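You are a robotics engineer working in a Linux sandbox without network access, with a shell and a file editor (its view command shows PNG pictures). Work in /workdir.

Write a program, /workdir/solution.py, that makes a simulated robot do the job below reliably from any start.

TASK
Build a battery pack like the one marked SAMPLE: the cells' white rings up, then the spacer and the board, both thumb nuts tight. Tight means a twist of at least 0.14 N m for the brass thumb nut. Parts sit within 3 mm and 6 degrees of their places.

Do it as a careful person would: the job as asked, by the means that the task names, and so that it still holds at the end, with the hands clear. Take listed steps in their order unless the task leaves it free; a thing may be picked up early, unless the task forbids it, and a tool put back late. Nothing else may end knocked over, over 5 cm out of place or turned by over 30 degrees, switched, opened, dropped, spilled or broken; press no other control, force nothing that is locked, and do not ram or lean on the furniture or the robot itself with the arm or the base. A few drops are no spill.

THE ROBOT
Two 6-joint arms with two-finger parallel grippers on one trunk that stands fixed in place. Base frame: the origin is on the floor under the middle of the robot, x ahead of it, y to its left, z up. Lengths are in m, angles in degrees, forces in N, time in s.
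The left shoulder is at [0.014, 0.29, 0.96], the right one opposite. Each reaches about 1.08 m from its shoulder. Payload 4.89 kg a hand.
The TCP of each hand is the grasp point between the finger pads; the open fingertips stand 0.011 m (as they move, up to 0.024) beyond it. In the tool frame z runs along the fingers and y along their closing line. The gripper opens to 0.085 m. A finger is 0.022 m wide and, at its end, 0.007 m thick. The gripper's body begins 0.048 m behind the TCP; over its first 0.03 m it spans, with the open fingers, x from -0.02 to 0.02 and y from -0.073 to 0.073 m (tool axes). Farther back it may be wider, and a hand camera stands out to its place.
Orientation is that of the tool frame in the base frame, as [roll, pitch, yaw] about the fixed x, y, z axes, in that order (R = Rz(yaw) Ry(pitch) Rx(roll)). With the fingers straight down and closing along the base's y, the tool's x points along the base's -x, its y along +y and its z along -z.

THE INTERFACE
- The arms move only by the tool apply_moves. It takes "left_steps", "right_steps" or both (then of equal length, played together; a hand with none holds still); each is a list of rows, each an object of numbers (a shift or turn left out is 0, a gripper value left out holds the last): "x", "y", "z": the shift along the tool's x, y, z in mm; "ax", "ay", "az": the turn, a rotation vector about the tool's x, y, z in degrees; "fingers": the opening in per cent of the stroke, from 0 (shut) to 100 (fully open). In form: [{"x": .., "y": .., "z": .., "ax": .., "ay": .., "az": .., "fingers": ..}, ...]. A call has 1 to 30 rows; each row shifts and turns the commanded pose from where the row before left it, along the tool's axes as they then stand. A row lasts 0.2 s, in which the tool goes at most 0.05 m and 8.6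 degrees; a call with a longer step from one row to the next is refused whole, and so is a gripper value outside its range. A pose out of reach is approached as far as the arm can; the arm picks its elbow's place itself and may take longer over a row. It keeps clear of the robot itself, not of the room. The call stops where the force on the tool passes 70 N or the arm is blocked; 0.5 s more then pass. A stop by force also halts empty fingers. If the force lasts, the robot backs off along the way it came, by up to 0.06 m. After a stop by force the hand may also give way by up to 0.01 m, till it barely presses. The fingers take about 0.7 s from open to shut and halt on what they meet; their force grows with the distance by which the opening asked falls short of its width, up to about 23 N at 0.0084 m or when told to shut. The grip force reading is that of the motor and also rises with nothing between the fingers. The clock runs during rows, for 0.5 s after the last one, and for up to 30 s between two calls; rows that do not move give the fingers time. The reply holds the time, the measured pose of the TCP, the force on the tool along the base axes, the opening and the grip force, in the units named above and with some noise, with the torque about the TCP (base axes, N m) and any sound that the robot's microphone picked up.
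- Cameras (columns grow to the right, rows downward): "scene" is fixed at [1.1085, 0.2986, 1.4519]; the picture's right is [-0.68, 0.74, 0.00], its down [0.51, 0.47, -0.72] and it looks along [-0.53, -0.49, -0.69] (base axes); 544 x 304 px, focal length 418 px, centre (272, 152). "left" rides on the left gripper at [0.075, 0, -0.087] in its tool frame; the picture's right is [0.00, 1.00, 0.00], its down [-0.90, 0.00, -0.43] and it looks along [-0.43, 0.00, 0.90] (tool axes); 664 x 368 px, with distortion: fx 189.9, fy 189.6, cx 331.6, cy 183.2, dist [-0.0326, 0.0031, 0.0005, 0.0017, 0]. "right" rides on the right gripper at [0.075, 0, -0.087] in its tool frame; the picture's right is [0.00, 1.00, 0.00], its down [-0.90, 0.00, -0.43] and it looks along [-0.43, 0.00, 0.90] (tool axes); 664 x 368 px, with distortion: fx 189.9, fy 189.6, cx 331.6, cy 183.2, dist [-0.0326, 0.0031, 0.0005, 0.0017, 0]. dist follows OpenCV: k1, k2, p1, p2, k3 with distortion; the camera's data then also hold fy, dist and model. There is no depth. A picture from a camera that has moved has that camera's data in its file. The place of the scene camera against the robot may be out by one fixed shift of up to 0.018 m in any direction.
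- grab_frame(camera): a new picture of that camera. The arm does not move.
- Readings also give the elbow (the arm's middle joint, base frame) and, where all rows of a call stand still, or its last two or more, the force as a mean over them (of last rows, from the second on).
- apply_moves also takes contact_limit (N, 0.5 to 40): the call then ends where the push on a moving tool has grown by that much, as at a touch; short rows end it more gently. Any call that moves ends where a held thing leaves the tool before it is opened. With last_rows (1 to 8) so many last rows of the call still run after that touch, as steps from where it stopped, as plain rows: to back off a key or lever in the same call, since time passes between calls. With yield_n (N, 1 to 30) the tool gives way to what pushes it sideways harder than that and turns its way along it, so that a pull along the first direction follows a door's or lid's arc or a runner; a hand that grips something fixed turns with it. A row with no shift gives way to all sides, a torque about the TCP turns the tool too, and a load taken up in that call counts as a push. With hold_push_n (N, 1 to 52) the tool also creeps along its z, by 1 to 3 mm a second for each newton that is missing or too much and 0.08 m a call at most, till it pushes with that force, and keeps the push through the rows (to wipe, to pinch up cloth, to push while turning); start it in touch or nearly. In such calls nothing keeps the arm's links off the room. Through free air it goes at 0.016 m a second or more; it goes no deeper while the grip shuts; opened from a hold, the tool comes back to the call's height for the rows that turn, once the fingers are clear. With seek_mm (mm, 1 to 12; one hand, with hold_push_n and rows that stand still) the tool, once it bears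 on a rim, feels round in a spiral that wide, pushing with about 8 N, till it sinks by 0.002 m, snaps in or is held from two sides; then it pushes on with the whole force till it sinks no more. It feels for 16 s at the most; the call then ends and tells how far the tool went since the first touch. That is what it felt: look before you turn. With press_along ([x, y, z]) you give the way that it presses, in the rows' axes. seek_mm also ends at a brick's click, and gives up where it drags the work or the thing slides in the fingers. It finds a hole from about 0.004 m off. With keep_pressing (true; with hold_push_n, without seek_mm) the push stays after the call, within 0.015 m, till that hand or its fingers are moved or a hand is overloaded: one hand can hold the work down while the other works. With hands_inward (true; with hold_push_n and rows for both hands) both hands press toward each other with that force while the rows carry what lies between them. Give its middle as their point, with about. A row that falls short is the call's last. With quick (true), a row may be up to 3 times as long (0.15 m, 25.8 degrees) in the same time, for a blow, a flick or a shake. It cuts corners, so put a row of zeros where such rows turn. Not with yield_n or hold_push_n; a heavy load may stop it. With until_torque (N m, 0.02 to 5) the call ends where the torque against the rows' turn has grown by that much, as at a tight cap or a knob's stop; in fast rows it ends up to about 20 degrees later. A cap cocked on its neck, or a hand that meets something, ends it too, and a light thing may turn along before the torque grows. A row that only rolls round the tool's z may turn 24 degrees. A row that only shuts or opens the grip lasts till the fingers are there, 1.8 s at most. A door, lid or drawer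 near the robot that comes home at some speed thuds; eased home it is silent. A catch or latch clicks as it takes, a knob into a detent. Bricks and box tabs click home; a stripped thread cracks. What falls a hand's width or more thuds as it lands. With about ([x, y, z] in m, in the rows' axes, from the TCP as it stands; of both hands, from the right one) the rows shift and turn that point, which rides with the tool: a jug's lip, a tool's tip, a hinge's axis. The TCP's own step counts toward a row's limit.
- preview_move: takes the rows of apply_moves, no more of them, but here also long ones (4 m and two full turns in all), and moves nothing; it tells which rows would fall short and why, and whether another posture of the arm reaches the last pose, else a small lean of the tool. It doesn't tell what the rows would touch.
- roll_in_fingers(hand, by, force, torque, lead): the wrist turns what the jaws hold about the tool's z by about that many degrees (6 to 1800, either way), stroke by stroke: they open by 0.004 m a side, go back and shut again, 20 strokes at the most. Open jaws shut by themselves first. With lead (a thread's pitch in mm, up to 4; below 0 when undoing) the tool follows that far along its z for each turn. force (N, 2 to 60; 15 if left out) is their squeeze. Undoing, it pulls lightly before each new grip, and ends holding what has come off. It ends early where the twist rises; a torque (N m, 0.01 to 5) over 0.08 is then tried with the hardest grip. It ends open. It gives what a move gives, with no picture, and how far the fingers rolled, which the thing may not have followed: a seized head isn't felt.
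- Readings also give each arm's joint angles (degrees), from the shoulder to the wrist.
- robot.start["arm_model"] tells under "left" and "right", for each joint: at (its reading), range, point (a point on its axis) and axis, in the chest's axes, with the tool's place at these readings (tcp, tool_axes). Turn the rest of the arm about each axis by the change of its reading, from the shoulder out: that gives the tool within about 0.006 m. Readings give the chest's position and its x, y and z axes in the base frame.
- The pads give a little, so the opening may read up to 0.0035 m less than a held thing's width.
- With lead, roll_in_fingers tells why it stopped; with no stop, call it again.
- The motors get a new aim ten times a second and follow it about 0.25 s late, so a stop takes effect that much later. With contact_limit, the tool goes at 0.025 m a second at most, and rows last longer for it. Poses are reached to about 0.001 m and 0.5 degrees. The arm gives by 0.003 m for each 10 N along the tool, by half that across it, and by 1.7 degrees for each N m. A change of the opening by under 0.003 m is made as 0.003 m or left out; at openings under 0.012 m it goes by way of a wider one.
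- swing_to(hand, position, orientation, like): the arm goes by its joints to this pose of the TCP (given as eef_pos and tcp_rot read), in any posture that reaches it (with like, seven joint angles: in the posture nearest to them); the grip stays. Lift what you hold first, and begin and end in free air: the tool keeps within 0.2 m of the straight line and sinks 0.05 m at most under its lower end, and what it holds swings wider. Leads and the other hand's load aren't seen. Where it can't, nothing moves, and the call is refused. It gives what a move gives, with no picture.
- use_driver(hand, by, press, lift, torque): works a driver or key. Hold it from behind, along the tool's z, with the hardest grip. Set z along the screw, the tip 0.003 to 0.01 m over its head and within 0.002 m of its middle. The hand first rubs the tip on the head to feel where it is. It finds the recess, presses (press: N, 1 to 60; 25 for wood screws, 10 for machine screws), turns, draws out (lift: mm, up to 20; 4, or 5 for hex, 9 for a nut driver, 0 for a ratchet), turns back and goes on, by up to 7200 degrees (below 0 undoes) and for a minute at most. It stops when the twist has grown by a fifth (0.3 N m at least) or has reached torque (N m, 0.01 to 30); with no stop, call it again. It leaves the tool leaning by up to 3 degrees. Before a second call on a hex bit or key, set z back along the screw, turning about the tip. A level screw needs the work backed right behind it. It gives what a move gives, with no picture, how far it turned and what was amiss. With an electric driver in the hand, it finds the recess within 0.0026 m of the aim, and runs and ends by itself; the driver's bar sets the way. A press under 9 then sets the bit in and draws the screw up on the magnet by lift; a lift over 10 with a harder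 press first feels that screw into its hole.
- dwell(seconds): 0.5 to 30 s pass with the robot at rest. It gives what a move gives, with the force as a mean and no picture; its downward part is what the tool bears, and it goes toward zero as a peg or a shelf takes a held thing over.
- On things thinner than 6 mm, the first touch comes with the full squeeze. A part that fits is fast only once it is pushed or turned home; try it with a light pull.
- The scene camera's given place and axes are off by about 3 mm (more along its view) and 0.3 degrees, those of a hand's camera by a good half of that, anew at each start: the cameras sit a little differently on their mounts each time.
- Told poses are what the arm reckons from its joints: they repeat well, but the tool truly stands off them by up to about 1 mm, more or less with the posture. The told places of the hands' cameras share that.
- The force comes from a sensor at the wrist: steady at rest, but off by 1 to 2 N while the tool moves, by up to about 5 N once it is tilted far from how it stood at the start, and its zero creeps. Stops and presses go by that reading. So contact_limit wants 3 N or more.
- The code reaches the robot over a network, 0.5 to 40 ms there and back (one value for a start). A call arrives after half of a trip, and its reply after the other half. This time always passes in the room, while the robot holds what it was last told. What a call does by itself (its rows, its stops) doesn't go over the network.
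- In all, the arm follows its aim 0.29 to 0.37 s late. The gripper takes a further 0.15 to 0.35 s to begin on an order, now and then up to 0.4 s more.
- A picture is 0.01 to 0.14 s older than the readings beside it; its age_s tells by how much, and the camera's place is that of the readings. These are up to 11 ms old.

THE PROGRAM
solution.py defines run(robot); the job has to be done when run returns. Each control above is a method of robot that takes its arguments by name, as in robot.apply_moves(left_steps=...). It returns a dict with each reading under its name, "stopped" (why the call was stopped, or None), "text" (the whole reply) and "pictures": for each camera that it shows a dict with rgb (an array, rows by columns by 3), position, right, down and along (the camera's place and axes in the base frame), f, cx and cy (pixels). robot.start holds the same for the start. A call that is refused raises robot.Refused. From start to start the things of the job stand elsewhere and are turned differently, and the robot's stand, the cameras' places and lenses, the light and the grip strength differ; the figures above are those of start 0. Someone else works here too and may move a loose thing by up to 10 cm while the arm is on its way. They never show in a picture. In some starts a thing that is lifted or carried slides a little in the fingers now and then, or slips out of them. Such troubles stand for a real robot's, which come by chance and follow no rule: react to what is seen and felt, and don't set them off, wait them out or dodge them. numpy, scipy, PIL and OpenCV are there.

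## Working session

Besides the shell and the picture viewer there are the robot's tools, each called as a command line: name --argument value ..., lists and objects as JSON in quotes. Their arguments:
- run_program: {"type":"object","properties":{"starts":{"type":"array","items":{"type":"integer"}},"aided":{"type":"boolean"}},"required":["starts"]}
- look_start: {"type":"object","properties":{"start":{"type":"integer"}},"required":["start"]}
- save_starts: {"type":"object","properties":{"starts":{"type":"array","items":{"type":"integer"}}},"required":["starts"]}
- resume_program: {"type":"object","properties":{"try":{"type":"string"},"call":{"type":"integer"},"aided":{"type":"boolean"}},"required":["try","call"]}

Start 0 reads:
time_s: 0.0
left_eef_pos: [0.55, 0.1066, 1.0285]
left_tcp_rot: [180.0, 0.0, -180.0]
left_ft_force: [0.0, 0.0, 0.0]
left_wrist_torque: [0.0, 0.0, 0.0]
left_grip_width: 0.0851
left_grip_force: 0.1
left_joint angles: [19.3, 12.1, 0.0, 93.5, 105.5, 90.0, 19.3]
left_elbow: [0.141, 0.384, 1.3761]
right_eef_pos: [0.5033, -0.3331, 0.9969]
right_tcp_rot: [-180.0, 0.0, -179.8]
right_ft_force: [0.0, 0.0, 0.0]
right_wrist_torque: [0.0, 0.0, 0.0]
right_grip_width: 0.0851
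right_grip_force: 0.0
right_joint angles: [-6.2, -4.5, 0.0, 116.1, 111.7, 90.0, -6.4]
right_elbow: [0.0278, -0.409, 1.3839]
chest position: [0.0, 0.0, 0.9602]
chest axes: [[1.0, 0.0004, 0.0], [-0.0004, 1.0, 0.0], [0.0, 0.0, 1.0]]
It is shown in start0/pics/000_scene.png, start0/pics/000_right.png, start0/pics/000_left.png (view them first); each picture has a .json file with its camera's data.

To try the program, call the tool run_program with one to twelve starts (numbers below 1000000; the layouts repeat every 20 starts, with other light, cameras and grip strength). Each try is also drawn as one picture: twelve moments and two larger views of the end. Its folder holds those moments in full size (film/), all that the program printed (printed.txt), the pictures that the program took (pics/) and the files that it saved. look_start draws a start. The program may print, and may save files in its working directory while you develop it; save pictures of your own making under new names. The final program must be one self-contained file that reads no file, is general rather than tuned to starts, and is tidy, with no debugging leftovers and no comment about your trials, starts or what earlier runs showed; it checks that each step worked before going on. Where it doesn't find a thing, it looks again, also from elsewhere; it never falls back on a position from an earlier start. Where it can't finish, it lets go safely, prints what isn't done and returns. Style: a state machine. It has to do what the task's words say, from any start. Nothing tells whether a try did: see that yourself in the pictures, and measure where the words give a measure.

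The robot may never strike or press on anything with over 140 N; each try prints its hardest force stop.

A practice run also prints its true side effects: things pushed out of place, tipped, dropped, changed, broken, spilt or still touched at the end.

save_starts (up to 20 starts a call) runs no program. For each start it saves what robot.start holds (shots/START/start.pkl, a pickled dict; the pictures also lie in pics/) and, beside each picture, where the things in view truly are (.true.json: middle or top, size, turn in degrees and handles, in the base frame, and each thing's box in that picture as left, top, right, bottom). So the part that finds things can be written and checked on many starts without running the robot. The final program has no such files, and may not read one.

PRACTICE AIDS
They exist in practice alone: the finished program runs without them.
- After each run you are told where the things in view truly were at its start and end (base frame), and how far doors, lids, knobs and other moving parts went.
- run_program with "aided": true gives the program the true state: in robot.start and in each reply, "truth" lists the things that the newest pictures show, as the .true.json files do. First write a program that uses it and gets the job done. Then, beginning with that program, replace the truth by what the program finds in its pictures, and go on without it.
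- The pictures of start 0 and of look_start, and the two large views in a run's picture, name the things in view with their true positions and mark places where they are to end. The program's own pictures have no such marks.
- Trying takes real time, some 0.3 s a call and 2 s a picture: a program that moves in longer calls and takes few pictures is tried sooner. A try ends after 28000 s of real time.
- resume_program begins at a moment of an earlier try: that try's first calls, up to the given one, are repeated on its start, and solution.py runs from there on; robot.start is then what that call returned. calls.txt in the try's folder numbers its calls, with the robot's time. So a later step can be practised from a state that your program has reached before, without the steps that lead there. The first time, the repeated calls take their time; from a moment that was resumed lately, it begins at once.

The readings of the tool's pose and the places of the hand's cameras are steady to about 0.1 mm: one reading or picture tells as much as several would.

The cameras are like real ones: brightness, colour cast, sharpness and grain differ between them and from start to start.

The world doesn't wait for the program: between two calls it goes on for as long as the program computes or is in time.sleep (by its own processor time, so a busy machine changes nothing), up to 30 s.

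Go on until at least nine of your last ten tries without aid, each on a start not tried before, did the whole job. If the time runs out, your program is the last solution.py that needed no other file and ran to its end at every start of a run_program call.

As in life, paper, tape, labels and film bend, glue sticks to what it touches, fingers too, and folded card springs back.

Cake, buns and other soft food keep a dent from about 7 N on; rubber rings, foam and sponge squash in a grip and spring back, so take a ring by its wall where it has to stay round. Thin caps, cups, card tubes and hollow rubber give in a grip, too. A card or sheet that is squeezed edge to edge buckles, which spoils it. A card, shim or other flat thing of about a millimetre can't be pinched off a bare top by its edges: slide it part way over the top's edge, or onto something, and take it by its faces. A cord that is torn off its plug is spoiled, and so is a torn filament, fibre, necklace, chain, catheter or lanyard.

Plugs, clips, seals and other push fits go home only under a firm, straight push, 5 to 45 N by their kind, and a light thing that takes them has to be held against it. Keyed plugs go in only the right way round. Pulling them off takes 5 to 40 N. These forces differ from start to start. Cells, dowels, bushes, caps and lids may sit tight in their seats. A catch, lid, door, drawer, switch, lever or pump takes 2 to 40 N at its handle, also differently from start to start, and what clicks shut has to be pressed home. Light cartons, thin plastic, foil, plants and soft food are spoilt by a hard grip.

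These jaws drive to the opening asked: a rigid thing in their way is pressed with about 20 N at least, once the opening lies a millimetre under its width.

```bash
cd /workdir; ls -laR . | head -50; cat start0/pics/*.json; nproc; free -g; python3 -c "import cv2, scipy, numpy; print(cv2.__version__, scipy.__version__, numpy.__version__)"
```

```text
.:
total 16
drwxr-xr-x  4 agent agent 4096 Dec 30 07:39 .
drwxr-xr-x 22 root  root  4096 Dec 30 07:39 ..
drwxr-xr-x  2 agent agent 4096 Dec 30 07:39 pics
drwxr-xr-x  3 agent agent 4096 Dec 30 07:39 start0

./pics:
total 8
drwxr-xr-x 2 agent agent 4096 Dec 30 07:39 .
drwxr-xr-x 4 agent agent 4096 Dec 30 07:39 ..

./start0:
total 12
drwxr-xr-x 3 agent agent 4096 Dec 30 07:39 .
drwxr-xr-x 4 agent agent 4096 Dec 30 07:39 ..
drwxr-xr-x 2 agent agent 4096 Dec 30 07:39 pics

./start0/pics:
total 920
drwxr-xr-x 2 agent agent   4096 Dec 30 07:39 .
drwxr-xr-x 3 agent agent   4096 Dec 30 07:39 ..
-rw-r--r-- 1 agent agent    272 Jan  1  1970 000_left.json
-rw-r--r-- 1 agent agent 329157 Jan  1  1970 000_left.png
-rw-r--r-- 1 agent agent    274 Jan  1  1970 000_right.json
-rw-r--r-- 1 agent agent 312477 Jan  1  1970 000_right.png
-rw-r--r-- 1 agent agent    197 Jan  1  1970 000_scene.json
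-rw-r--r-- 1 agent agent 273396 Jan  1  1970 000_scene.png
{"position": [0.476, 0.1048, 1.1149], "right": [-0.0022, 1.0, 0.0016], "down": [0.9018, 0.0013, 0.4322], "along": [0.4322, 0.0024, -0.9018], "f": 189.9, "cx": 331.6, "cy": 183.2, "fy": 189.6, "dist": [-0.0326, 0.0031, 0.0005, 0.0017, 0], "model": "radial", "age_s": 0.042}{"position": [0.4287, -0.3342, 1.0839], "right": [-0.0055, 1.0, 0.0016], "down": [0.9016, 0.0042, 0.4324], "along": [0.4324, 0.0038, -0.9016], "f": 189.9, "cx": 331.6, "cy": 183.2, "fy": 189.6, "dist": [-0.0326, 0.0031, 0.0005, 0.0017, 0], "model": "radial", "age_s": 0.029}{"position": [1.1085, 0.2986, 1.4519], "right": [-0.6776, 0.7355, 0.0], "down": [0.5103, 0.4701, -0.7202], "along": [-0.5297, -0.488, -0.6938], "f": 417.6, "cx": 272.0, "cy": 152.0, "age_s": 0.094}2
               total        used        free      shared  buff/cache   available
Mem:               3           0           3           0           0           3
Swap:              0           0           0
4.12.0 1.16.1 2.3.5
```

View /workdir/start0/pics/000_scene.png

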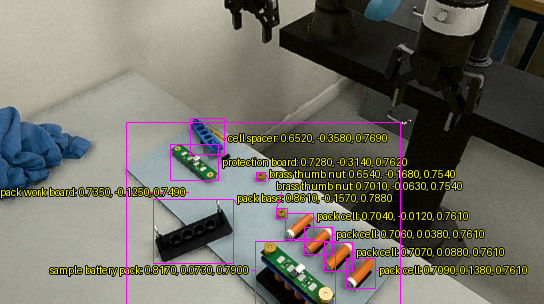

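View /workdir/start0/pics/000_right.png

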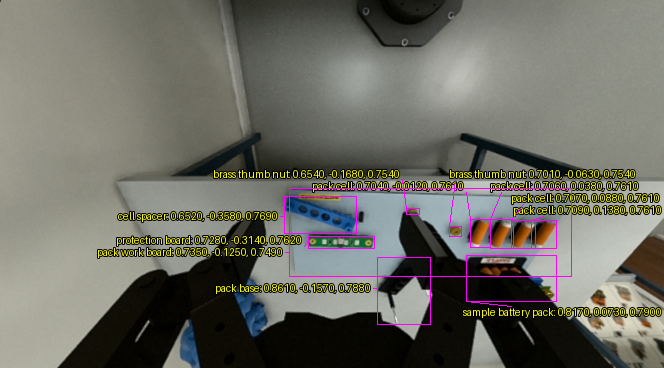

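View /workdir/start0/pics/000_left.png

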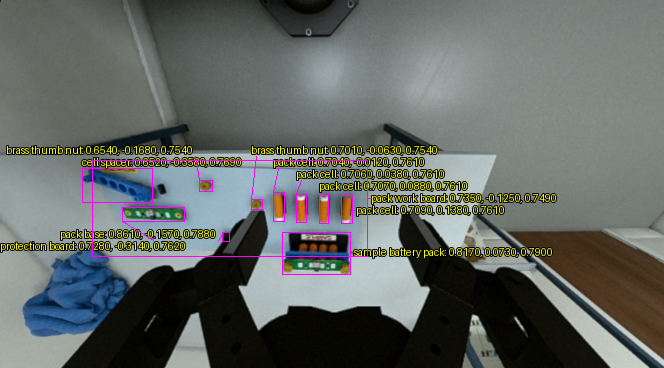

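save_starts --starts '[0,1,2,3,4,5,6,7,8,9,10,11,12,13,14,15,16,17,18,19]'

```text
shots/0: start.pkl, pics/000_scene.true.json, pics/000_right.true.json, pics/000_left.true.json
shots/1: start.pkl, pics/000_scene.true.json, pics/000_right.true.json, pics/000_left.true.json
shots/2: start.pkl, pics/000_scene.true.json, pics/000_right.true.json, pics/000_left.true.json
shots/3: start.pkl, pics/000_scene.true.json, pics/000_right.true.json, pics/000_left.true.json
shots/4: start.pkl, pics/000_scene.true.json, pics/000_right.true.json, pics/000_left.true.json
shots/5: start.pkl, pics/000_scene.true.json, pics/000_right.true.json, pics/000_left.true.json
shots/6: start.pkl, pics/000_scene.true.json, pics/000_right.true.json, pics/000_left.true.json
shots/7: start.pkl, pics/000_scene.true.json, pics/000_right.true.json, pics/000_left.true.json
shots/8: start.pkl, pics/000_scene.true.json, pics/000_right.true.json, pics/000_left.true.json
shots/9: start.pkl, pics/000_scene.true.json, pics/000_right.true.json, pics/000_left.true.json
shots/10: start.pkl, pics/000_scene.true.json, pics/000_right.true.json, pics/000_left.true.json
shots/11: start.pkl, pics/000_scene.true.json, pics/000_right.true.json, pics/000_left.true.json
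shots/12: start.pkl, pics/000_scene.true.json, pics/000_right.true.json, pics/000_left.true.json
shots/13: start.pkl, pics/000_scene.true.json, pics/000_right.true.json, pics/000_left.true.json
shots/14: start.pkl, pics/000_scene.true.json, pics/000_right.true.json, pics/000_left.true.json
shots/15: start.pkl, pics/000_scene.true.json, pics/000_right.true.json, pics/000_left.true.json
shots/16: start.pkl, pics/000_scene.true.json, pics/000_right.true.json, pics/000_left.true.json
shots/17: start.pkl, pics/000_scene.true.json, pics/000_right.true.json, pics/000_left.true.json
shots/18: start.pkl, pics/000_scene.true.json, pics/000_right.true.json, pics/000_left.true.json
shots/19: start.pkl, pics/000_scene.true.json, pics/000_right.true.json, pics/000_left.true.json
```

```bash
cd /workdir; ls -R . | head -60
```

```text
.:
pics
shots
start0

./pics:

./shots:
0
1
10
11
12
13
14
15
16
17
18
19
2
3
4
5
6
7
8
9

./shots/0:
pics
start.pkl

./shots/0/pics:
000_left.json
000_left.png
000_left.true.json
000_right.json
000_right.png
000_right.true.json
000_scene.json
000_scene.png
000_scene.true.json

./shots/1:
pics
start.pkl

./shots/1/pics:
000_left.json
000_left.png
000_left.true.json
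000_right.json
000_right.png
000_right.true.json
000_scene.json
000_scene.png
000_scene.true.json

./shots/10:
```

```bash
cd /workdir; cat shots/0/pics/000_scene.true.json; echo; python3 -c "
import pickle
d=pickle.load(open('shots/0/start.pkl','rb'))
for k,v in d.items():
    if k=='pictures':
        for c,p in v.items(): print(c,{a:(b if a!='rgb' else b.shape) for a,b in p.items()})
    else: print(k,repr(v))
"
```

```text
{"time_s": 0.0, "things": [{"name": "pack base", "centre": [0.861, -0.157, 0.788], "size": [0.148, 0.06, 0.084], "yaw": -21.0, "tilt": 5, "foot_top_z": [0.739, 0.836], "box": [153, 199, 233, 263]}, {"name": "pack cell", "centre": [0.709, 0.138, 0.761], "size": [0.018, 0.018, 0.065], "yaw": 88.0, "tilt": 90, "foot_top_z": [0.751, 0.771], "box": [346, 258, 375, 288]}, {"name": "pack cell", "centre": [0.707, 0.088, 0.761], "size": [0.018, 0.018, 0.065], "yaw": 88.0, "tilt": 90, "foot_top_z": [0.751, 0.771], "box": [324, 242, 352, 271]}, {"name": "pack cell", "centre": [0.706, 0.038, 0.761], "size": [0.018, 0.018, 0.065], "yaw": 88.0, "tilt": 90, "foot_top_z": [0.751, 0.771], "box": [304, 227, 332, 254]}, {"name": "pack cell", "centre": [0.704, -0.012, 0.761], "size": [0.018, 0.018, 0.065], "yaw": 88.0, "tilt": 90, "foot_top_z": [0.751, 0.771], "box": [285, 213, 313, 239]}, {"name": "cell spacer", "centre": [0.652, -0.358, 0.769], "size": [0.148, 0.03, 0.023], "yaw": 73.0, "tilt": 9, "foot_top_z": [0.747, 0.792], "box": [190, 118, 224, 154]}, {"name": "protection board", "centre": [0.728, -0.314, 0.762], "size": [0.144, 0.03, 0.008], "yaw": -92.0, "tilt": 0, "foot_top_z": [0.758, 0.766], "box": [170, 144, 218, 180]}, {"name": "brass thumb nut", "centre": [0.701, -0.063, 0.754], "size": [0.022, 0.021, 0.012], "yaw": 43.0, "tilt": 0, "foot_top_z": [0.748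, 0.76], "box": [276, 208, 287, 218]}, {"name": "brass thumb nut", "centre": [0.654, -0.168, 0.754], "size": [0.022, 0.021, 0.012], "yaw": -63.0, "tilt": 0, "foot_top_z": [0.748, 0.76], "box": [256, 172, 265, 181]}, {"name": "sample battery pack", "centre": [0.817, 0.073, 0.79], "size": [0.148, 0.06, 0.085], "yaw": -92.0, "tilt": 0, "foot_top_z": [0.748, 0.833], "box": [255, 241, 335, 304]}, {"name": "pack work board", "centre": [0.735, -0.125, 0.749], "size": [0.6, 0.24, 0.018], "yaw": -92.0, "tilt": 0, "foot_top_z": [0.74, 0.758], "box": [126, 122, 400, 304]}]}
stopped None
text 'time_s: 0.0\nleft_eef_pos: [0.55, 0.1066, 1.0285]\nleft_tcp_rot: [180.0, 0.0, -180.0]\nleft_ft_force: [0.0, 0.0, 0.0]\nleft_wrist_torque: [0.0, 0.0, 0.0]\nleft_grip_width: 0.0851\nleft_grip_force: 0.1\nleft_joint angles: [19.3, 12.1, 0.0, 93.5, 105.5, 90.0, 19.3]\nleft_elbow: [0.141, 0.384, 1.3761]\nright_eef_pos: [0.5033, -0.3331, 0.9969]\nright_tcp_rot: [-180.0, 0.0, -179.8]\nright_ft_force: [0.0, 0.0, 0.0]\nright_wrist_torque: [0.0, 0.0, 0.0]\nright_grip_width: 0.0851\nright_grip_force: 0.0\nright_joint angles: [-6.2, -4.5, 0.0, 116.1, 111.7, 90.0, -6.4]\nright_elbow: [0.0278, -0.409, 1.3839]\nchest position: [0.0, 0.0, 0.9602]\nchest axes: [[1.0, 0.0004, 0.0], [-0.0004, 1.0, 0.0], [0.0, 0.0, 1.0]]'
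time_s 0.0
left_eef_pos [0.55, 0.1066, 1.0285]
left_tcp_rot [180.0, 0.0, -180.0]
left_ft_force [0.0, 0.0, 0.0]
left_wrist_torque [0.0, 0.0, 0.0]
left_grip_width 0.0851
left_grip_force 0.1
left_joint angles [19.3, 12.1, 0.0, 93.5, 105.5, 90.0, 19.3]
left_elbow [0.141, 0.384, 1.3761]
right_eef_pos [0.5033, -0.3331, 0.9969]
right_tcp_rot [-180.0, 0.0, -179.8]
right_ft_force [0.0, 0.0, 0.0]
right_wrist_torque [0.0, 0.0, 0.0]
right_grip_width 0.0851
right_grip_force 0.0
right_joint angles [-6.2, -4.5, 0.0, 116.1, 111.7, 90.0, -6.4]
right_elbow [0.0278, -0.409, 1.3839]
chest position [0.0, 0.0, 0.9602]
chest axes [[1.0, 0.0004, 0.0], [-0.0004, 1.0, 0.0], [0.0, 0.0, 1.0]]
scene {'position': array([1.1085, 0.2986, 1.4519]), 'right': array([-0.6776,  0.7355,  0.    ]), 'down': array([ 0.5103,  0.4701, -0.7202]), 'along': array([-0.5297, -0.488 , -0.6938]), 'f': 417.6, 'cx': 272.0, 'cy': 152.0, 'age_s': 0.094, 'rgb': (304, 544, 3)}
right {'position': array([ 0.4287, -0.3342,  1.0839]), 'right': array([-0.0055,  1.    ,  0.0016]), 'down': array([0.9016, 0.0042, 0.4324]), 'along': array([ 0.4324,  0.0038, -0.9016]), 'f': 189.9, 'cx': 331.6, 'cy': 183.2, 'fy': 189.6, 'dist': array([-0.0326,  0.0031,  0.0005,  0.0017,  0.    ]), 'model': 'radial', 'age_s': 0.029, 'rgb': (368, 664, 3)}
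left {'position': array([0.476 , 0.1048, 1.1149]), 'right': array([-0.0022,  1.    ,  0.0016]), 'down': array([0.9018, 0.0013, 0.4322]), 'along': array([ 0.4322,  0.0024, -0.9018]), 'f': 189.9, 'cx': 331.6, 'cy': 183.2, 'fy': 189.6, 'dist': array([-0.0326,  0.0031,  0.0005,  0.0017,  0.    ]), 'model': 'radial', 'age_s': 0.042, 'rgb': (368, 664, 3)}
arm_model {'left': {'at': [19.31, 12.05, 0.0, 93.51, 105.53, 90.04, 19.31], 'range': [[-170.0, 170.0], [-95.0, 112.0], [0.0, 0.0], [2.0, 164.0], [-66.0, 273.0], [-170.0, 170.0], [-175.0, 175.0]], 'point': [[0.06, 0.42, 0.0], [0.0144, 0.2898, 0.0], [0.0144, 0.2898, 0.0], [0.1414, 0.3841, 0.4156], [0.4978, 0.2592, 0.3105], [0.4558, 0.1393, 0.3105], [0.5502, 0.1064, 0.2104]], 'axis': [[0.0, 0.0, -1.0], [0.3306, 0.9438, 0.0], [0.0, 0.0, 0.0], [0.3306, 0.9438, 0.0], [-0.3306, -0.9438, 0.0], [0.9438, -0.3306, -0.0005], [0.0003, -0.0008, 1.0]], 'slides': [False, False, False, False, False, False, False], 'tcp': [0.5501, 0.1065, 0.0684], 'tool_axes': [[-1.0, -0.0001, 0.0003], [-0.0001, 1.0, 0.0008], [-0.0003, 0.0008, -1.0]]}, 'right': {'at': [-6.21, -4.46, 0.0, 116.13, 111.67, 89.96, -6.42], 'range': [[-170.0, 170.0], [-95.0, 112.0], [0.0, 0.0], [2.0, 164.0], [-66.0, 273.0], [-170.0, 170.0], [-175.0, 175.0]], 'point': [[0.06, -0.42, 0.0], [0.0749, -0.2828, 0.0], [0.0749, -0.2828, 0.0], [0.0279, -0.4095, 0.4237], [0.3901, -0.4489, 0.279], [0.4038, -0.3226, 0.279], [0.5033, -0.3334, 0.179]], 'axis': [[0.0, 0.0, 1.0], [0.1082, 0.9941, 0.0], [0.0, 0.0, 0.0], [0.1082, 0.9941, 0.0], [-0.1082, -0.9941, 0.0], [-0.9941, 0.1082, -0.0001], [0.0001, 0.0008, -1.0]], 'slides': [False, False, False, False, False, False, False], 'tcp': [0.5033, -0.3333, 0.0369], 'tool_axes': [[-1.0, -0.0037, -0.0001], [-0.0037, 1.0, 0.0008], [0.0001, 0.0008, -1.0]]}}
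```

```bash
cd /workdir; mkdir -p v; python3 -c "
from PIL import Image
for part in range(2):
    W=Image.new('RGB',(544*3,304*4))
    for i in range(10):
        im=Image.open(f'shots/{part*10+i}/pics/000_scene.png'); W.paste(im,((i%3)*544,(i//3)*304))
    W.save(f'v/scenes{part}.png')
"
```

```text
(no output)
```

View /workdir/v/scenes0.png

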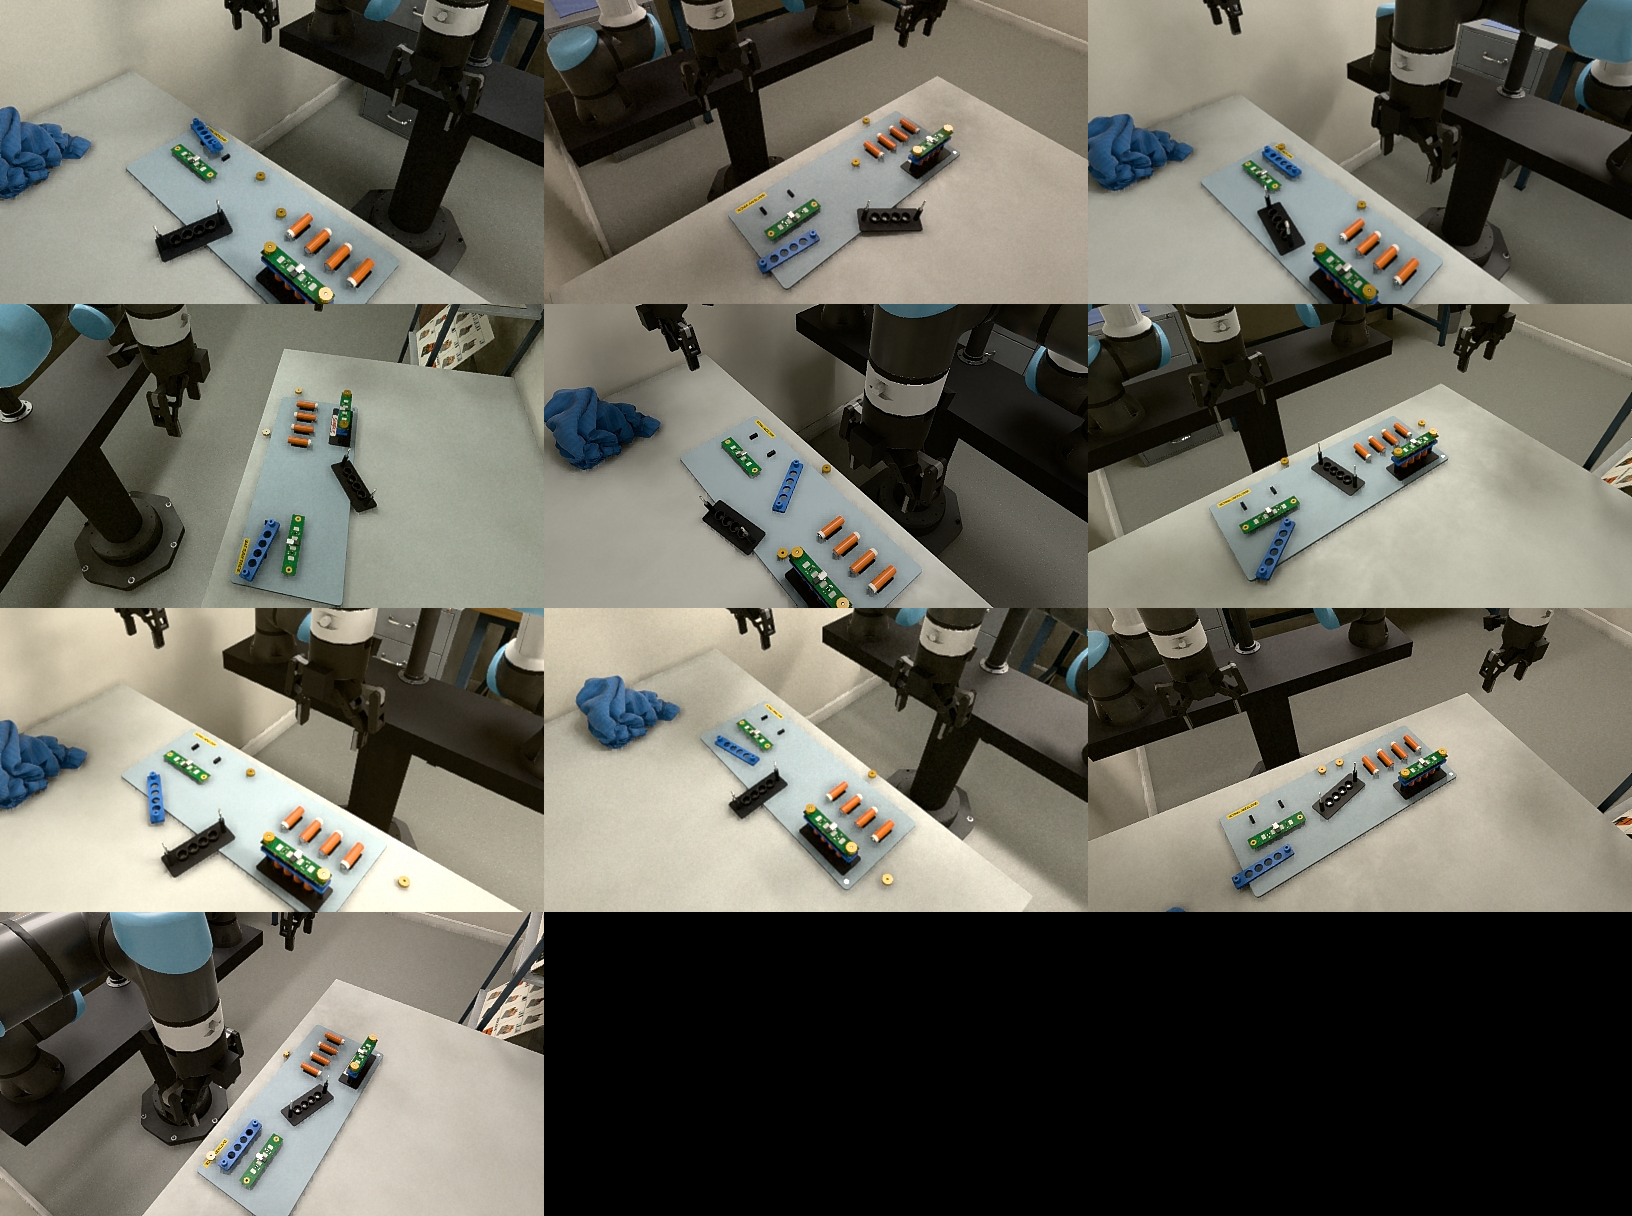

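View /workdir/v/scenes1.png

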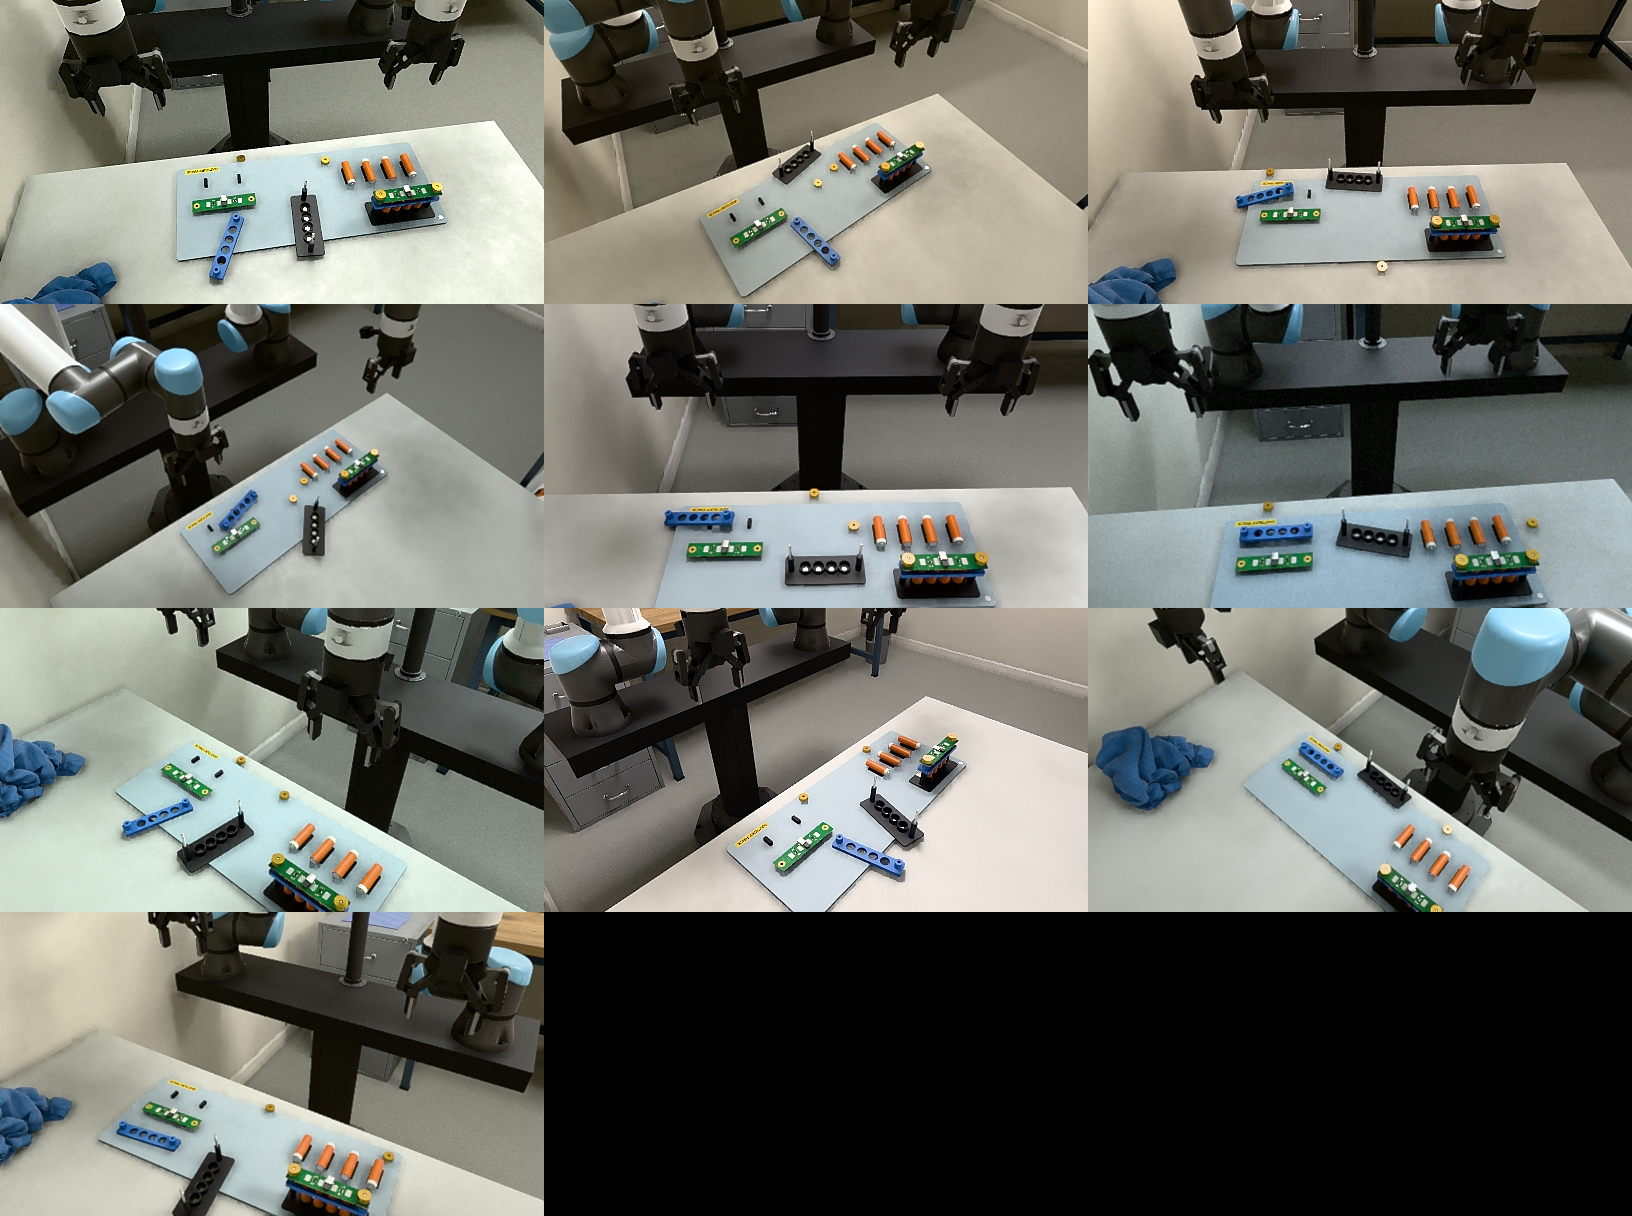

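```bash
cd /workdir; python3 -c "
import json,pickle
for s in range(20):
    d=pickle.load(open(f'shots/{s}/start.pkl','rb'))
    T={}
    for c in ['scene','left','right']:
        for t in json.load(open(f'shots/{s}/pics/000_{c}.true.json'))['things']:
            T[(t['name'],tuple(t['centre']))]=t
    print('---',s,d['left_eef_pos'],d['right_eef_pos'],d['chest position'])
    print('; '.join(f\"{t['name'].split()[-1] if 'work' not in t['name'] else 'WB'} {t['centre']} y{t['yaw']:.0f} t{t['tilt']}\" for t in T.values()))
"
```

```text
--- 0 [0.55, 0.1066, 1.0285] [0.5033, -0.3331, 0.9969] [0.0, 0.0, 0.9602]
base [0.861, -0.157, 0.788] y-21 t5; cell [0.709, 0.138, 0.761] y88 t90; cell [0.707, 0.088, 0.761] y88 t90; cell [0.706, 0.038, 0.761] y88 t90; cell [0.704, -0.012, 0.761] y88 t90; spacer [0.652, -0.358, 0.769] y73 t9; board [0.728, -0.314, 0.762] y-92 t0; nut [0.701, -0.063, 0.754] y43 t0; nut [0.654, -0.168, 0.754] y-63 t0; pack [0.817, 0.073, 0.79] y-92 t0; WB [0.735, -0.125, 0.749] y-92 t0
--- 1 [0.559, 0.2666, 1.0113] [0.5108, -0.2312, 1.036] [-0.0, -0.0, 0.9599]
base [0.802, -0.023, 0.787] y-126 t4; cell [0.619, 0.249, 0.761] y91 t90; cell [0.62, 0.199, 0.761] y91 t90; cell [0.621, 0.149, 0.761] y91 t90; cell [0.622, 0.099, 0.761] y91 t90; spacer [0.721, -0.254, 0.759] y-95 t0; board [0.664, -0.201, 0.762] y-89 t0; nut [0.623, 0.032, 0.754] y138 t0; nut [0.512, 0.178, 0.746] y116 t0; pack [0.73, 0.19, 0.79] y-89 t0; WB [0.66, -0.011, 0.749] y-89 t0
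--- 2 [0.6626, 0.1567, 1.0278] [0.6616, -0.4093, 1.1003] [0.0, -0.0, 0.96]
base [0.783, -0.09, 0.79] y79 t0; cell [0.668, 0.184, 0.761] y93 t90; cell [0.671, 0.134, 0.761] y93 t90; cell [0.673, 0.084, 0.761] y93 t90; cell [0.675, 0.034, 0.761] y93 t90; spacer [0.66, -0.268, 0.769] y-87 t0; board [0.725, -0.265, 0.762] y-87 t0; nut [0.606, -0.008, 0.754] y124 t0; nut [0.616, -0.334, 0.754] y129 t0; pack [0.781, 0.128, 0.79] y-87 t0; WB [0.716, -0.076, 0.749] y-87 t0
--- 3 [0.7125, 0.3734, 1.0298] [0.5386, -0.1548, 1.076] [-0.0, 0.0001, 0.9601]
base [0.879, -0.016, 0.788] y123 t6; cell [0.718, 0.243, 0.761] y90 t90; cell [0.718, 0.193, 0.761] y90 t90; cell [0.718, 0.143, 0.761] y90 t90; cell [0.718, 0.093, 0.761] y90 t90; spacer [0.681, -0.238, 0.768] y75 t13; board [0.753, -0.208, 0.762] y-90 t0; nut [0.68, 0.317, 0.746] y34 t0; nut [0.617, 0.118, 0.746] y109 t0; pack [0.828, 0.182, 0.79] y-90 t0; WB [0.753, -0.018, 0.749] y-90 t0
--- 4 [0.6459, 0.2654, 1.0774] [0.6801, -0.2652, 1.0131] [-0.0002, 0.0001, 0.9599]Traceback (most recent call last):
  File "<string>", line 10, in <module>
    print('; '.join(f"{t['name'].split()[-1] if 'work' not in t['name'] else 'WB'} {t['centre']} y{t['yaw']:.0f} t{t['tilt']}" for t in T.values()))
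          ~~~~~~~~~^^^^^^^^^^^^^^^^^^^^^^^^^^^^^^^^^^^^^^^^^^^^^^^^^^^^^^^^^^^^^^^^^^^^^^^^^^^^^^^^^^^^^^^^^^^^^^^^^^^^^^^^^^^^^^^^^^^^^^^^^^^^^^^^
  File "<string>", line 10, in <genexpr>
    print('; '.join(f"{t['name'].split()[-1] if 'work' not in t['name'] else 'WB'} {t['centre']} y{t['yaw']:.0f} t{t['tilt']}" for t in T.values()))
                                                                                                   ~^^^^^^^
KeyError: 'yaw'
```

```bash
cd /workdir; cat > truthtab.py <<'E'
import json,pickle,numpy as np
def truth(s):
    T={}
    for c in ['scene','left','right']:
        for t in json.load(open(f'shots/{s}/pics/000_{c}.true.json'))['things']:
            T[(t['name'],tuple(t.get('centre',t.get('top',[]))))]=t
    return list(T.values())
if __name__=='__main__':
  for s in range(20):
    d=pickle.load(open(f'shots/{s}/start.pkl','rb'))
    T=truth(s)
    wb=[t for t in T if 'work' in t['name']][0]
    print('---',s,'WB',wb['centre'],wb['yaw'], 'L',np.round(d['left_eef_pos'],2),'R',np.round(d['right_eef_pos'],2))
    print('; '.join(f"{t['name'].split()[-1]} {t.get('centre')} y{t.get('yaw')} t{t.get('tilt')}" for t in T if t['name'].split()[-1] in('base','spacer','nut')))
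E
python3 truthtab.py; grep -l -i handle shots/*/pics/*.true.json | head; python3 -c "
from truthtab import *
for t in truth(4): print(t)"
```

```text
--- 0 WB [0.735, -0.125, 0.749] -92.0 L [0.55 0.11 1.03] R [ 0.5  -0.33  1.  ]
base [0.861, -0.157, 0.788] y-21.0 t5; spacer [0.652, -0.358, 0.769] y73.0 t9; nut [0.701, -0.063, 0.754] y43.0 t0; nut [0.654, -0.168, 0.754] y-63.0 t0
--- 1 WB [0.66, -0.011, 0.749] -89.0 L [0.56 0.27 1.01] R [ 0.51 -0.23  1.04]
base [0.802, -0.023, 0.787] y-126.0 t4; spacer [0.721, -0.254, 0.759] y-95.0 t0; nut [0.623, 0.032, 0.754] y138.0 t0; nut [0.512, 0.178, 0.746] y116.0 t0
--- 2 WB [0.716, -0.076, 0.749] -87.0 L [0.66 0.16 1.03] R [ 0.66 -0.41  1.1 ]
base [0.783, -0.09, 0.79] y79.0 t0; spacer [0.66, -0.268, 0.769] y-87.0 t0; nut [0.606, -0.008, 0.754] y124.0 t0; nut [0.616, -0.334, 0.754] y129.0 t0
--- 3 WB [0.753, -0.018, 0.749] -90.0 L [0.71 0.37 1.03] R [ 0.54 -0.15  1.08]
base [0.879, -0.016, 0.788] y123.0 t6; spacer [0.681, -0.238, 0.768] y75.0 t13; nut [0.68, 0.317, 0.746] y34.0 t0; nut [0.617, 0.118, 0.746] y109.0 t0
{'name': 'pack base', 'centre': [0.782, -0.002, 0.788], 'size': [0.148, 0.06, 0.084], 'yaw': 102.0, 'tilt': 12, 'foot_top_z': [0.739, 0.837], 'box': [422, 166, 522, 219]}
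{'name': 'pack cell', 'centre': [0.618, 0.293, 0.761], 'size': [0.018, 0.018, 0.065], 'yaw': 90.0, 'tilt': 90, 'foot_top_z': [0.751, 0.771], 'box': [629, 85, 673, 126]}
{'name': 'pack cell', 'centre': [0.618, 0.243, 0.761], 'size': [0.018, 0.018, 0.065], 'yaw': 90.0, 'tilt': 90, 'foot_top_z': [0.751, 0.771], 'box': [604, 85, 645, 127]}
{'name': 'pack cell', 'centre': [0.618, 0.193, 0.761], 'size': [0.018, 0.018, 0.065], 'yaw': 90.0, 'tilt': 90, 'foot_top_z': [0.751, 0.771], 'box': [579, 84, 617, 126]}
{'name': 'pack cell', 'centre': [0.618, 0.143, 0.761], 'size': [0.018, 0.018, 0.065], 'yaw': 90.0, 'tilt': 90, 'foot_top_z': [0.751, 0.771], 'box': [553, 83, 589, 125]}
{'name': 'cell spacer', 'centre': [0.617, -0.009, 0.759], 'size': [0.148, 0.03, 0.023], 'yaw': 33.0, 'tilt': 0, 'foot_top_z': [0.748, 0.771], 'box': [458, 55, 503, 142]}
{'name': 'protection board', 'centre': [0.653, -0.158, 0.762], 'size': [0.144, 0.03, 0.008], 'yaw': -90.0, 'tilt': 0, 'foot_top_z': [0.758, 0.766], 'box': [352, 115, 437, 134]}
{'name': 'brass thumb nut', 'centre': [0.732, 0.122, 0.754], 'size': [0.022, 0.021, 0.012], 'yaw': 153.0, 'tilt': 0, 'foot_top_z': [0.748, 0.76], 'box': [520, 160, 535, 172]}
{'name': 'brass thumb nut', 'centre': [0.511, 0.008, 0.746], 'size': [0.022, 0.021, 0.012], 'yaw': 128.0, 'tilt': 0, 'foot_top_z': [0.74, 0.752], 'box': [501, 18, 521, 38]}
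{'name': 'sample battery pack', 'centre': [0.728, 0.232, 0.79], 'size': [0.148, 0.06, 0.085], 'yaw': -90.0, 'tilt': 0, 'foot_top_z': [0.748, 0.833], 'box': [538, 148, 674, 187]}
{'name': 'blue work t-shirt', 'centre': [0.901, -0.477, 0.784], 'corners': [[0.753, -0.412, 0.747], [0.8, -0.561, 0.742], [0.976, -0.54, 0.801], [0.971, -0.386, 0.743]], 'top_z': 0.884, 'own_corners': [[0.892, -0.383, 0.743], [0.92, -0.488, 0.742], [0.771, -0.396, 0.752], [0.96, -0.408, 0.741]], 'lies_open': 0.12, 'neck': [0.868, -0.587, 0.745], 'box': [173, 174, 286, 294]}
{'name': 'pack work board', 'centre': [0.653, 0.032, 0.749], 'size': [0.6, 0.24, 0.018], 'yaw': -90.0, 'tilt': 0, 'foot_top_z': [0.74, 0.758], 'box': [330, 42, 674, 184]}Traceback (most recent call last):
  File "/workdir/truthtab.py", line 13, in <module>
    print('---',s,'WB',wb['centre'],wb['yaw'], 'L',np.round(d['left_eef_pos'],2),'R',np.round(d['right_eef_pos'],2))
                                    ~~^^^^^^^
KeyError: 'yaw'
```

look_start --start 14

```text
time_s: 0.0
left_eef_pos: [0.6017, 0.245, 1.011]
left_tcp_rot: [180.0, 0.0, -180.0]
left_ft_force: [0.0, 0.0, 0.0]
left_wrist_torque: [0.0, 0.0, 0.0]
left_grip_width: 0.0853
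left_grip_force: 0.1
left_joint angles: [4.3, 11.0, 0.0, 97.4, 108.5, 90.0, 4.3]
left_elbow: [0.1411, 0.4068, 1.3769]
right_eef_pos: [0.5606, -0.2641, 1.0026]
right_tcp_rot: [-180.0, 0.1, -179.9]
right_ft_force: [0.0, 0.0, 0.0]
right_wrist_torque: [0.0, 0.0, 0.0]
right_grip_width: 0.0853
right_grip_force: 0.0
right_joint angles: [2.5, 5.4, 0.0, 105.4, 110.9, 90.0, 2.4]
right_elbow: [0.099, -0.4111, 1.3828]
chest position: [-0.0001, 0.0001, 0.96]
chest axes: [[1.0, 0.0, 0.0], [0.0, 1.0, 0.0], [0.0, 0.0, 1.0]]
pictures: runs/002_start14/pics/000_scene.png, runs/002_start14/pics/000_right.png, runs/002_start14/pics/000_left.png
```

```bash
cd /workdir; sed -i "s/if 'work' in t\['name'\]/if 'work board' in t['name']/" truthtab.py; python3 truthtab.py; python3 -c "
from truthtab import *
import collections
print(collections.Counter(t['name'] for s in range(20) for t in truth(s)))"
```

```text
--- 0 WB [0.735, -0.125, 0.749] -92.0 L [0.55 0.11 1.03] R [ 0.5  -0.33  1.  ]
base [0.861, -0.157, 0.788] y-21.0 t5; spacer [0.652, -0.358, 0.769] y73.0 t9; nut [0.701, -0.063, 0.754] y43.0 t0; nut [0.654, -0.168, 0.754] y-63.0 t0
--- 1 WB [0.66, -0.011, 0.749] -89.0 L [0.56 0.27 1.01] R [ 0.51 -0.23  1.04]
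base [0.802, -0.023, 0.787] y-126.0 t4; spacer [0.721, -0.254, 0.759] y-95.0 t0; nut [0.623, 0.032, 0.754] y138.0 t0; nut [0.512, 0.178, 0.746] y116.0 t0
--- 2 WB [0.716, -0.076, 0.749] -87.0 L [0.66 0.16 1.03] R [ 0.66 -0.41  1.1 ]
base [0.783, -0.09, 0.79] y79.0 t0; spacer [0.66, -0.268, 0.769] y-87.0 t0; nut [0.606, -0.008, 0.754] y124.0 t0; nut [0.616, -0.334, 0.754] y129.0 t0
--- 3 WB [0.753, -0.018, 0.749] -90.0 L [0.71 0.37 1.03] R [ 0.54 -0.15  1.08]
base [0.879, -0.016, 0.788] y123.0 t6; spacer [0.681, -0.238, 0.768] y75.0 t13; nut [0.68, 0.317, 0.746] y34.0 t0; nut [0.617, 0.118, 0.746] y109.0 t0
--- 4 WB [0.653, 0.032, 0.749] -90.0 L [0.65 0.27 1.08] R [ 0.68 -0.27  1.01]
base [0.782, -0.002, 0.788] y102.0 t12; spacer [0.617, -0.009, 0.759] y33.0 t0; nut [0.732, 0.122, 0.754] y153.0 t0; nut [0.511, 0.008, 0.746] y128.0 t0
--- 5 WB [0.603, -0.018, 0.749] -90.0 L [0.7  0.32 1.03] R [ 0.53 -0.19  1.02]
base [0.592, -0.009, 0.79] y12.0 t0; spacer [0.689, -0.237, 0.759] y128.0 t0; nut [0.567, 0.325, 0.746] y113.0 t0; nut [0.458, -0.094, 0.746] y-46.0 t0
--- 6 WB [0.581, -0.081, 0.749] -91.0 L [0.6  0.13 1.09] R [ 0.55 -0.37  1.06]
base [0.726, -0.077, 0.787] y167.0 t4; spacer [0.692, -0.251, 0.759] y54.0 t0; nut [0.526, 0.285, 0.746] y58.0 t0; nut [0.495, -0.136, 0.754] y-12.0 t0
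--- 7 WB [0.653, -0.118, 0.749] -90.0 L [0.55 0.12 1.05] R [ 0.59 -0.33  1.03]
base [0.765, -0.137, 0.788] y1.0 t2; spacer [0.724, -0.294, 0.759] y-77.0 t0; nut [0.691, 0.223, 0.746] y-160.0 t0; nut [0.504, 0.011, 0.746] y-17.0 t0
--- 8 WB [0.621, 0.032, 0.749] -85.0 L [0.69 0.41 1.04] R [ 0.53 -0.19  1.06]
base [0.617, 0.022, 0.79] y-70.0 t0; spacer [0.708, -0.216, 0.759] y97.0 t0; nut [0.521, 0.07, 0.754] y-111.0 t0; nut [0.522, 0.016, 0.754] y-95.0 t0
--- 9 WB [0.703, -0.071, 0.749] -92.0 L [0.54 0.16 1.08] R [ 0.65 -0.32  1.09]
base [0.716, -0.064, 0.79] y-110.0 t0; spacer [0.632, -0.259, 0.769] y-92.0 t0; nut [0.576, 0.06, 0.75] y-94.0 t90; nut [0.588, -0.321, 0.754] y121.0 t0
--- 10 WB [0.653, 0.082, 0.749] -90.0 L [0.59 0.29 1.01] R [ 0.65 -0.22  1.08]
base [0.732, 0.068, 0.789] y-5.0 t1; spacer [0.756, -0.109, 0.759] y-23.0 t0; nut [0.567, 0.149, 0.754] y-72.0 t0; nut [0.524, -0.058, 0.748] y92.0 t22
--- 11 WB [0.673, 0.033, 0.749] -82.0 L [0.63 0.29 1.06] R [ 0.54 -0.16  1.  ]
base [0.557, 0.013, 0.79] y-69.0 t0; spacer [0.789, -0.053, 0.759] y-164.0 t0; nut [0.622, 0.096, 0.754] y159.0 t0; nut [0.649, 0.031, 0.754] y118.0 t0
--- 12 WB [0.603, -0.018, 0.749] -90.0 L [0.52 0.21 1.08] R [ 0.53 -0.28  1.  ]
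base [0.499, -0.052, 0.79] y84.0 t0; spacer [0.544, -0.278, 0.766] y101.0 t9; nut [0.738, 0.003, 0.746] y-64.0 t0; nut [0.455, -0.28, 0.746] y-2.0 t0
--- 13 WB [0.583, 0.068, 0.749] -88.0 L [0.62 0.33 1.08] R [ 0.54 -0.16  1.02]
base [0.706, 0.059, 0.788] y137.0 t5; spacer [0.53, -0.069, 0.764] y106.0 t23; nut [0.564, 0.141, 0.754] y-110.0 t0; nut [0.593, 0.075, 0.754] y-11.0 t0
--- 14 WB [0.703, -0.018, 0.749] -90.0 L [0.6  0.24 1.01] R [ 0.56 -0.26  1.  ]
base [0.748, -0.018, 0.79] y-90.0 t0; spacer [0.628, -0.272, 0.767] y-97.0 t8; nut [0.651, 0.044, 0.754] y-109.0 t0; nut [0.554, -0.034, 0.746] y135.0 t0
--- 15 WB [0.711, -0.089, 0.749] -91.0 L [0.55 0.1  1.06] R [ 0.67 -0.39  1.08]
base [0.671, -0.084, 0.79] y73.0 t0; spacer [0.644, -0.278, 0.769] y-91.0 t0; nut [0.657, 0.25, 0.746] y40.0 t0; nut [0.558, -0.303, 0.746] y31.0 t0
--- 16 WB [0.603, -0.018, 0.749] -90.0 L [0.58 0.16 1.04] R [ 0.49 -0.27  1.05]
base [0.682, -0.033, 0.789] y-12.0 t1; spacer [0.712, -0.172, 0.759] y159.0 t0; nut [0.498, -0.006, 0.754] y178.0 t0; nut [0.466, -0.165, 0.746] y8.0 t0
--- 17 WB [0.751, -0.129, 0.749] -90.0 L [0.62 0.09 1.05] R [ 0.52 -0.31  1.02]
base [0.834, -0.134, 0.789] y-13.0 t1; spacer [0.856, -0.248, 0.759] y14.0 t0; nut [0.642, 0.031, 0.754] y124.0 t0; nut [0.651, -0.221, 0.754] y171.0 t0
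--- 18 WB [0.553, -0.018, 0.749] -90.0 L [0.53 0.17 1.08] R [ 0.62 -0.36  1.08]
base [0.426, -0.033, 0.787] y-94.0 t12; spacer [0.488, -0.208, 0.769] y-90.0 t0; nut [0.435, 0.161, 0.754] y-89.0 t0; nut [0.417, -0.211, 0.746] y6.0 t0
--- 19 WB [0.662, 0.067, 0.749] -85.0 L [0.54 0.36 1.08] R [ 0.54 -0.15  1.1 ]
base [0.788, 0.055, 0.788] y9.0 t5; spacer [0.748, -0.125, 0.759] y-81.0 t0; nut [0.547, 0.332, 0.754] y-5.0 t0; nut [0.543, 0.054, 0.754] y108.0 t0
Counter({'pack cell': 80, 'brass thumb nut': 40, 'pack base': 20, 'cell spacer': 20, 'protection board': 20, 'sample battery pack': 20, 'pack work board': 20, 'blue work t-shirt': 3})
```

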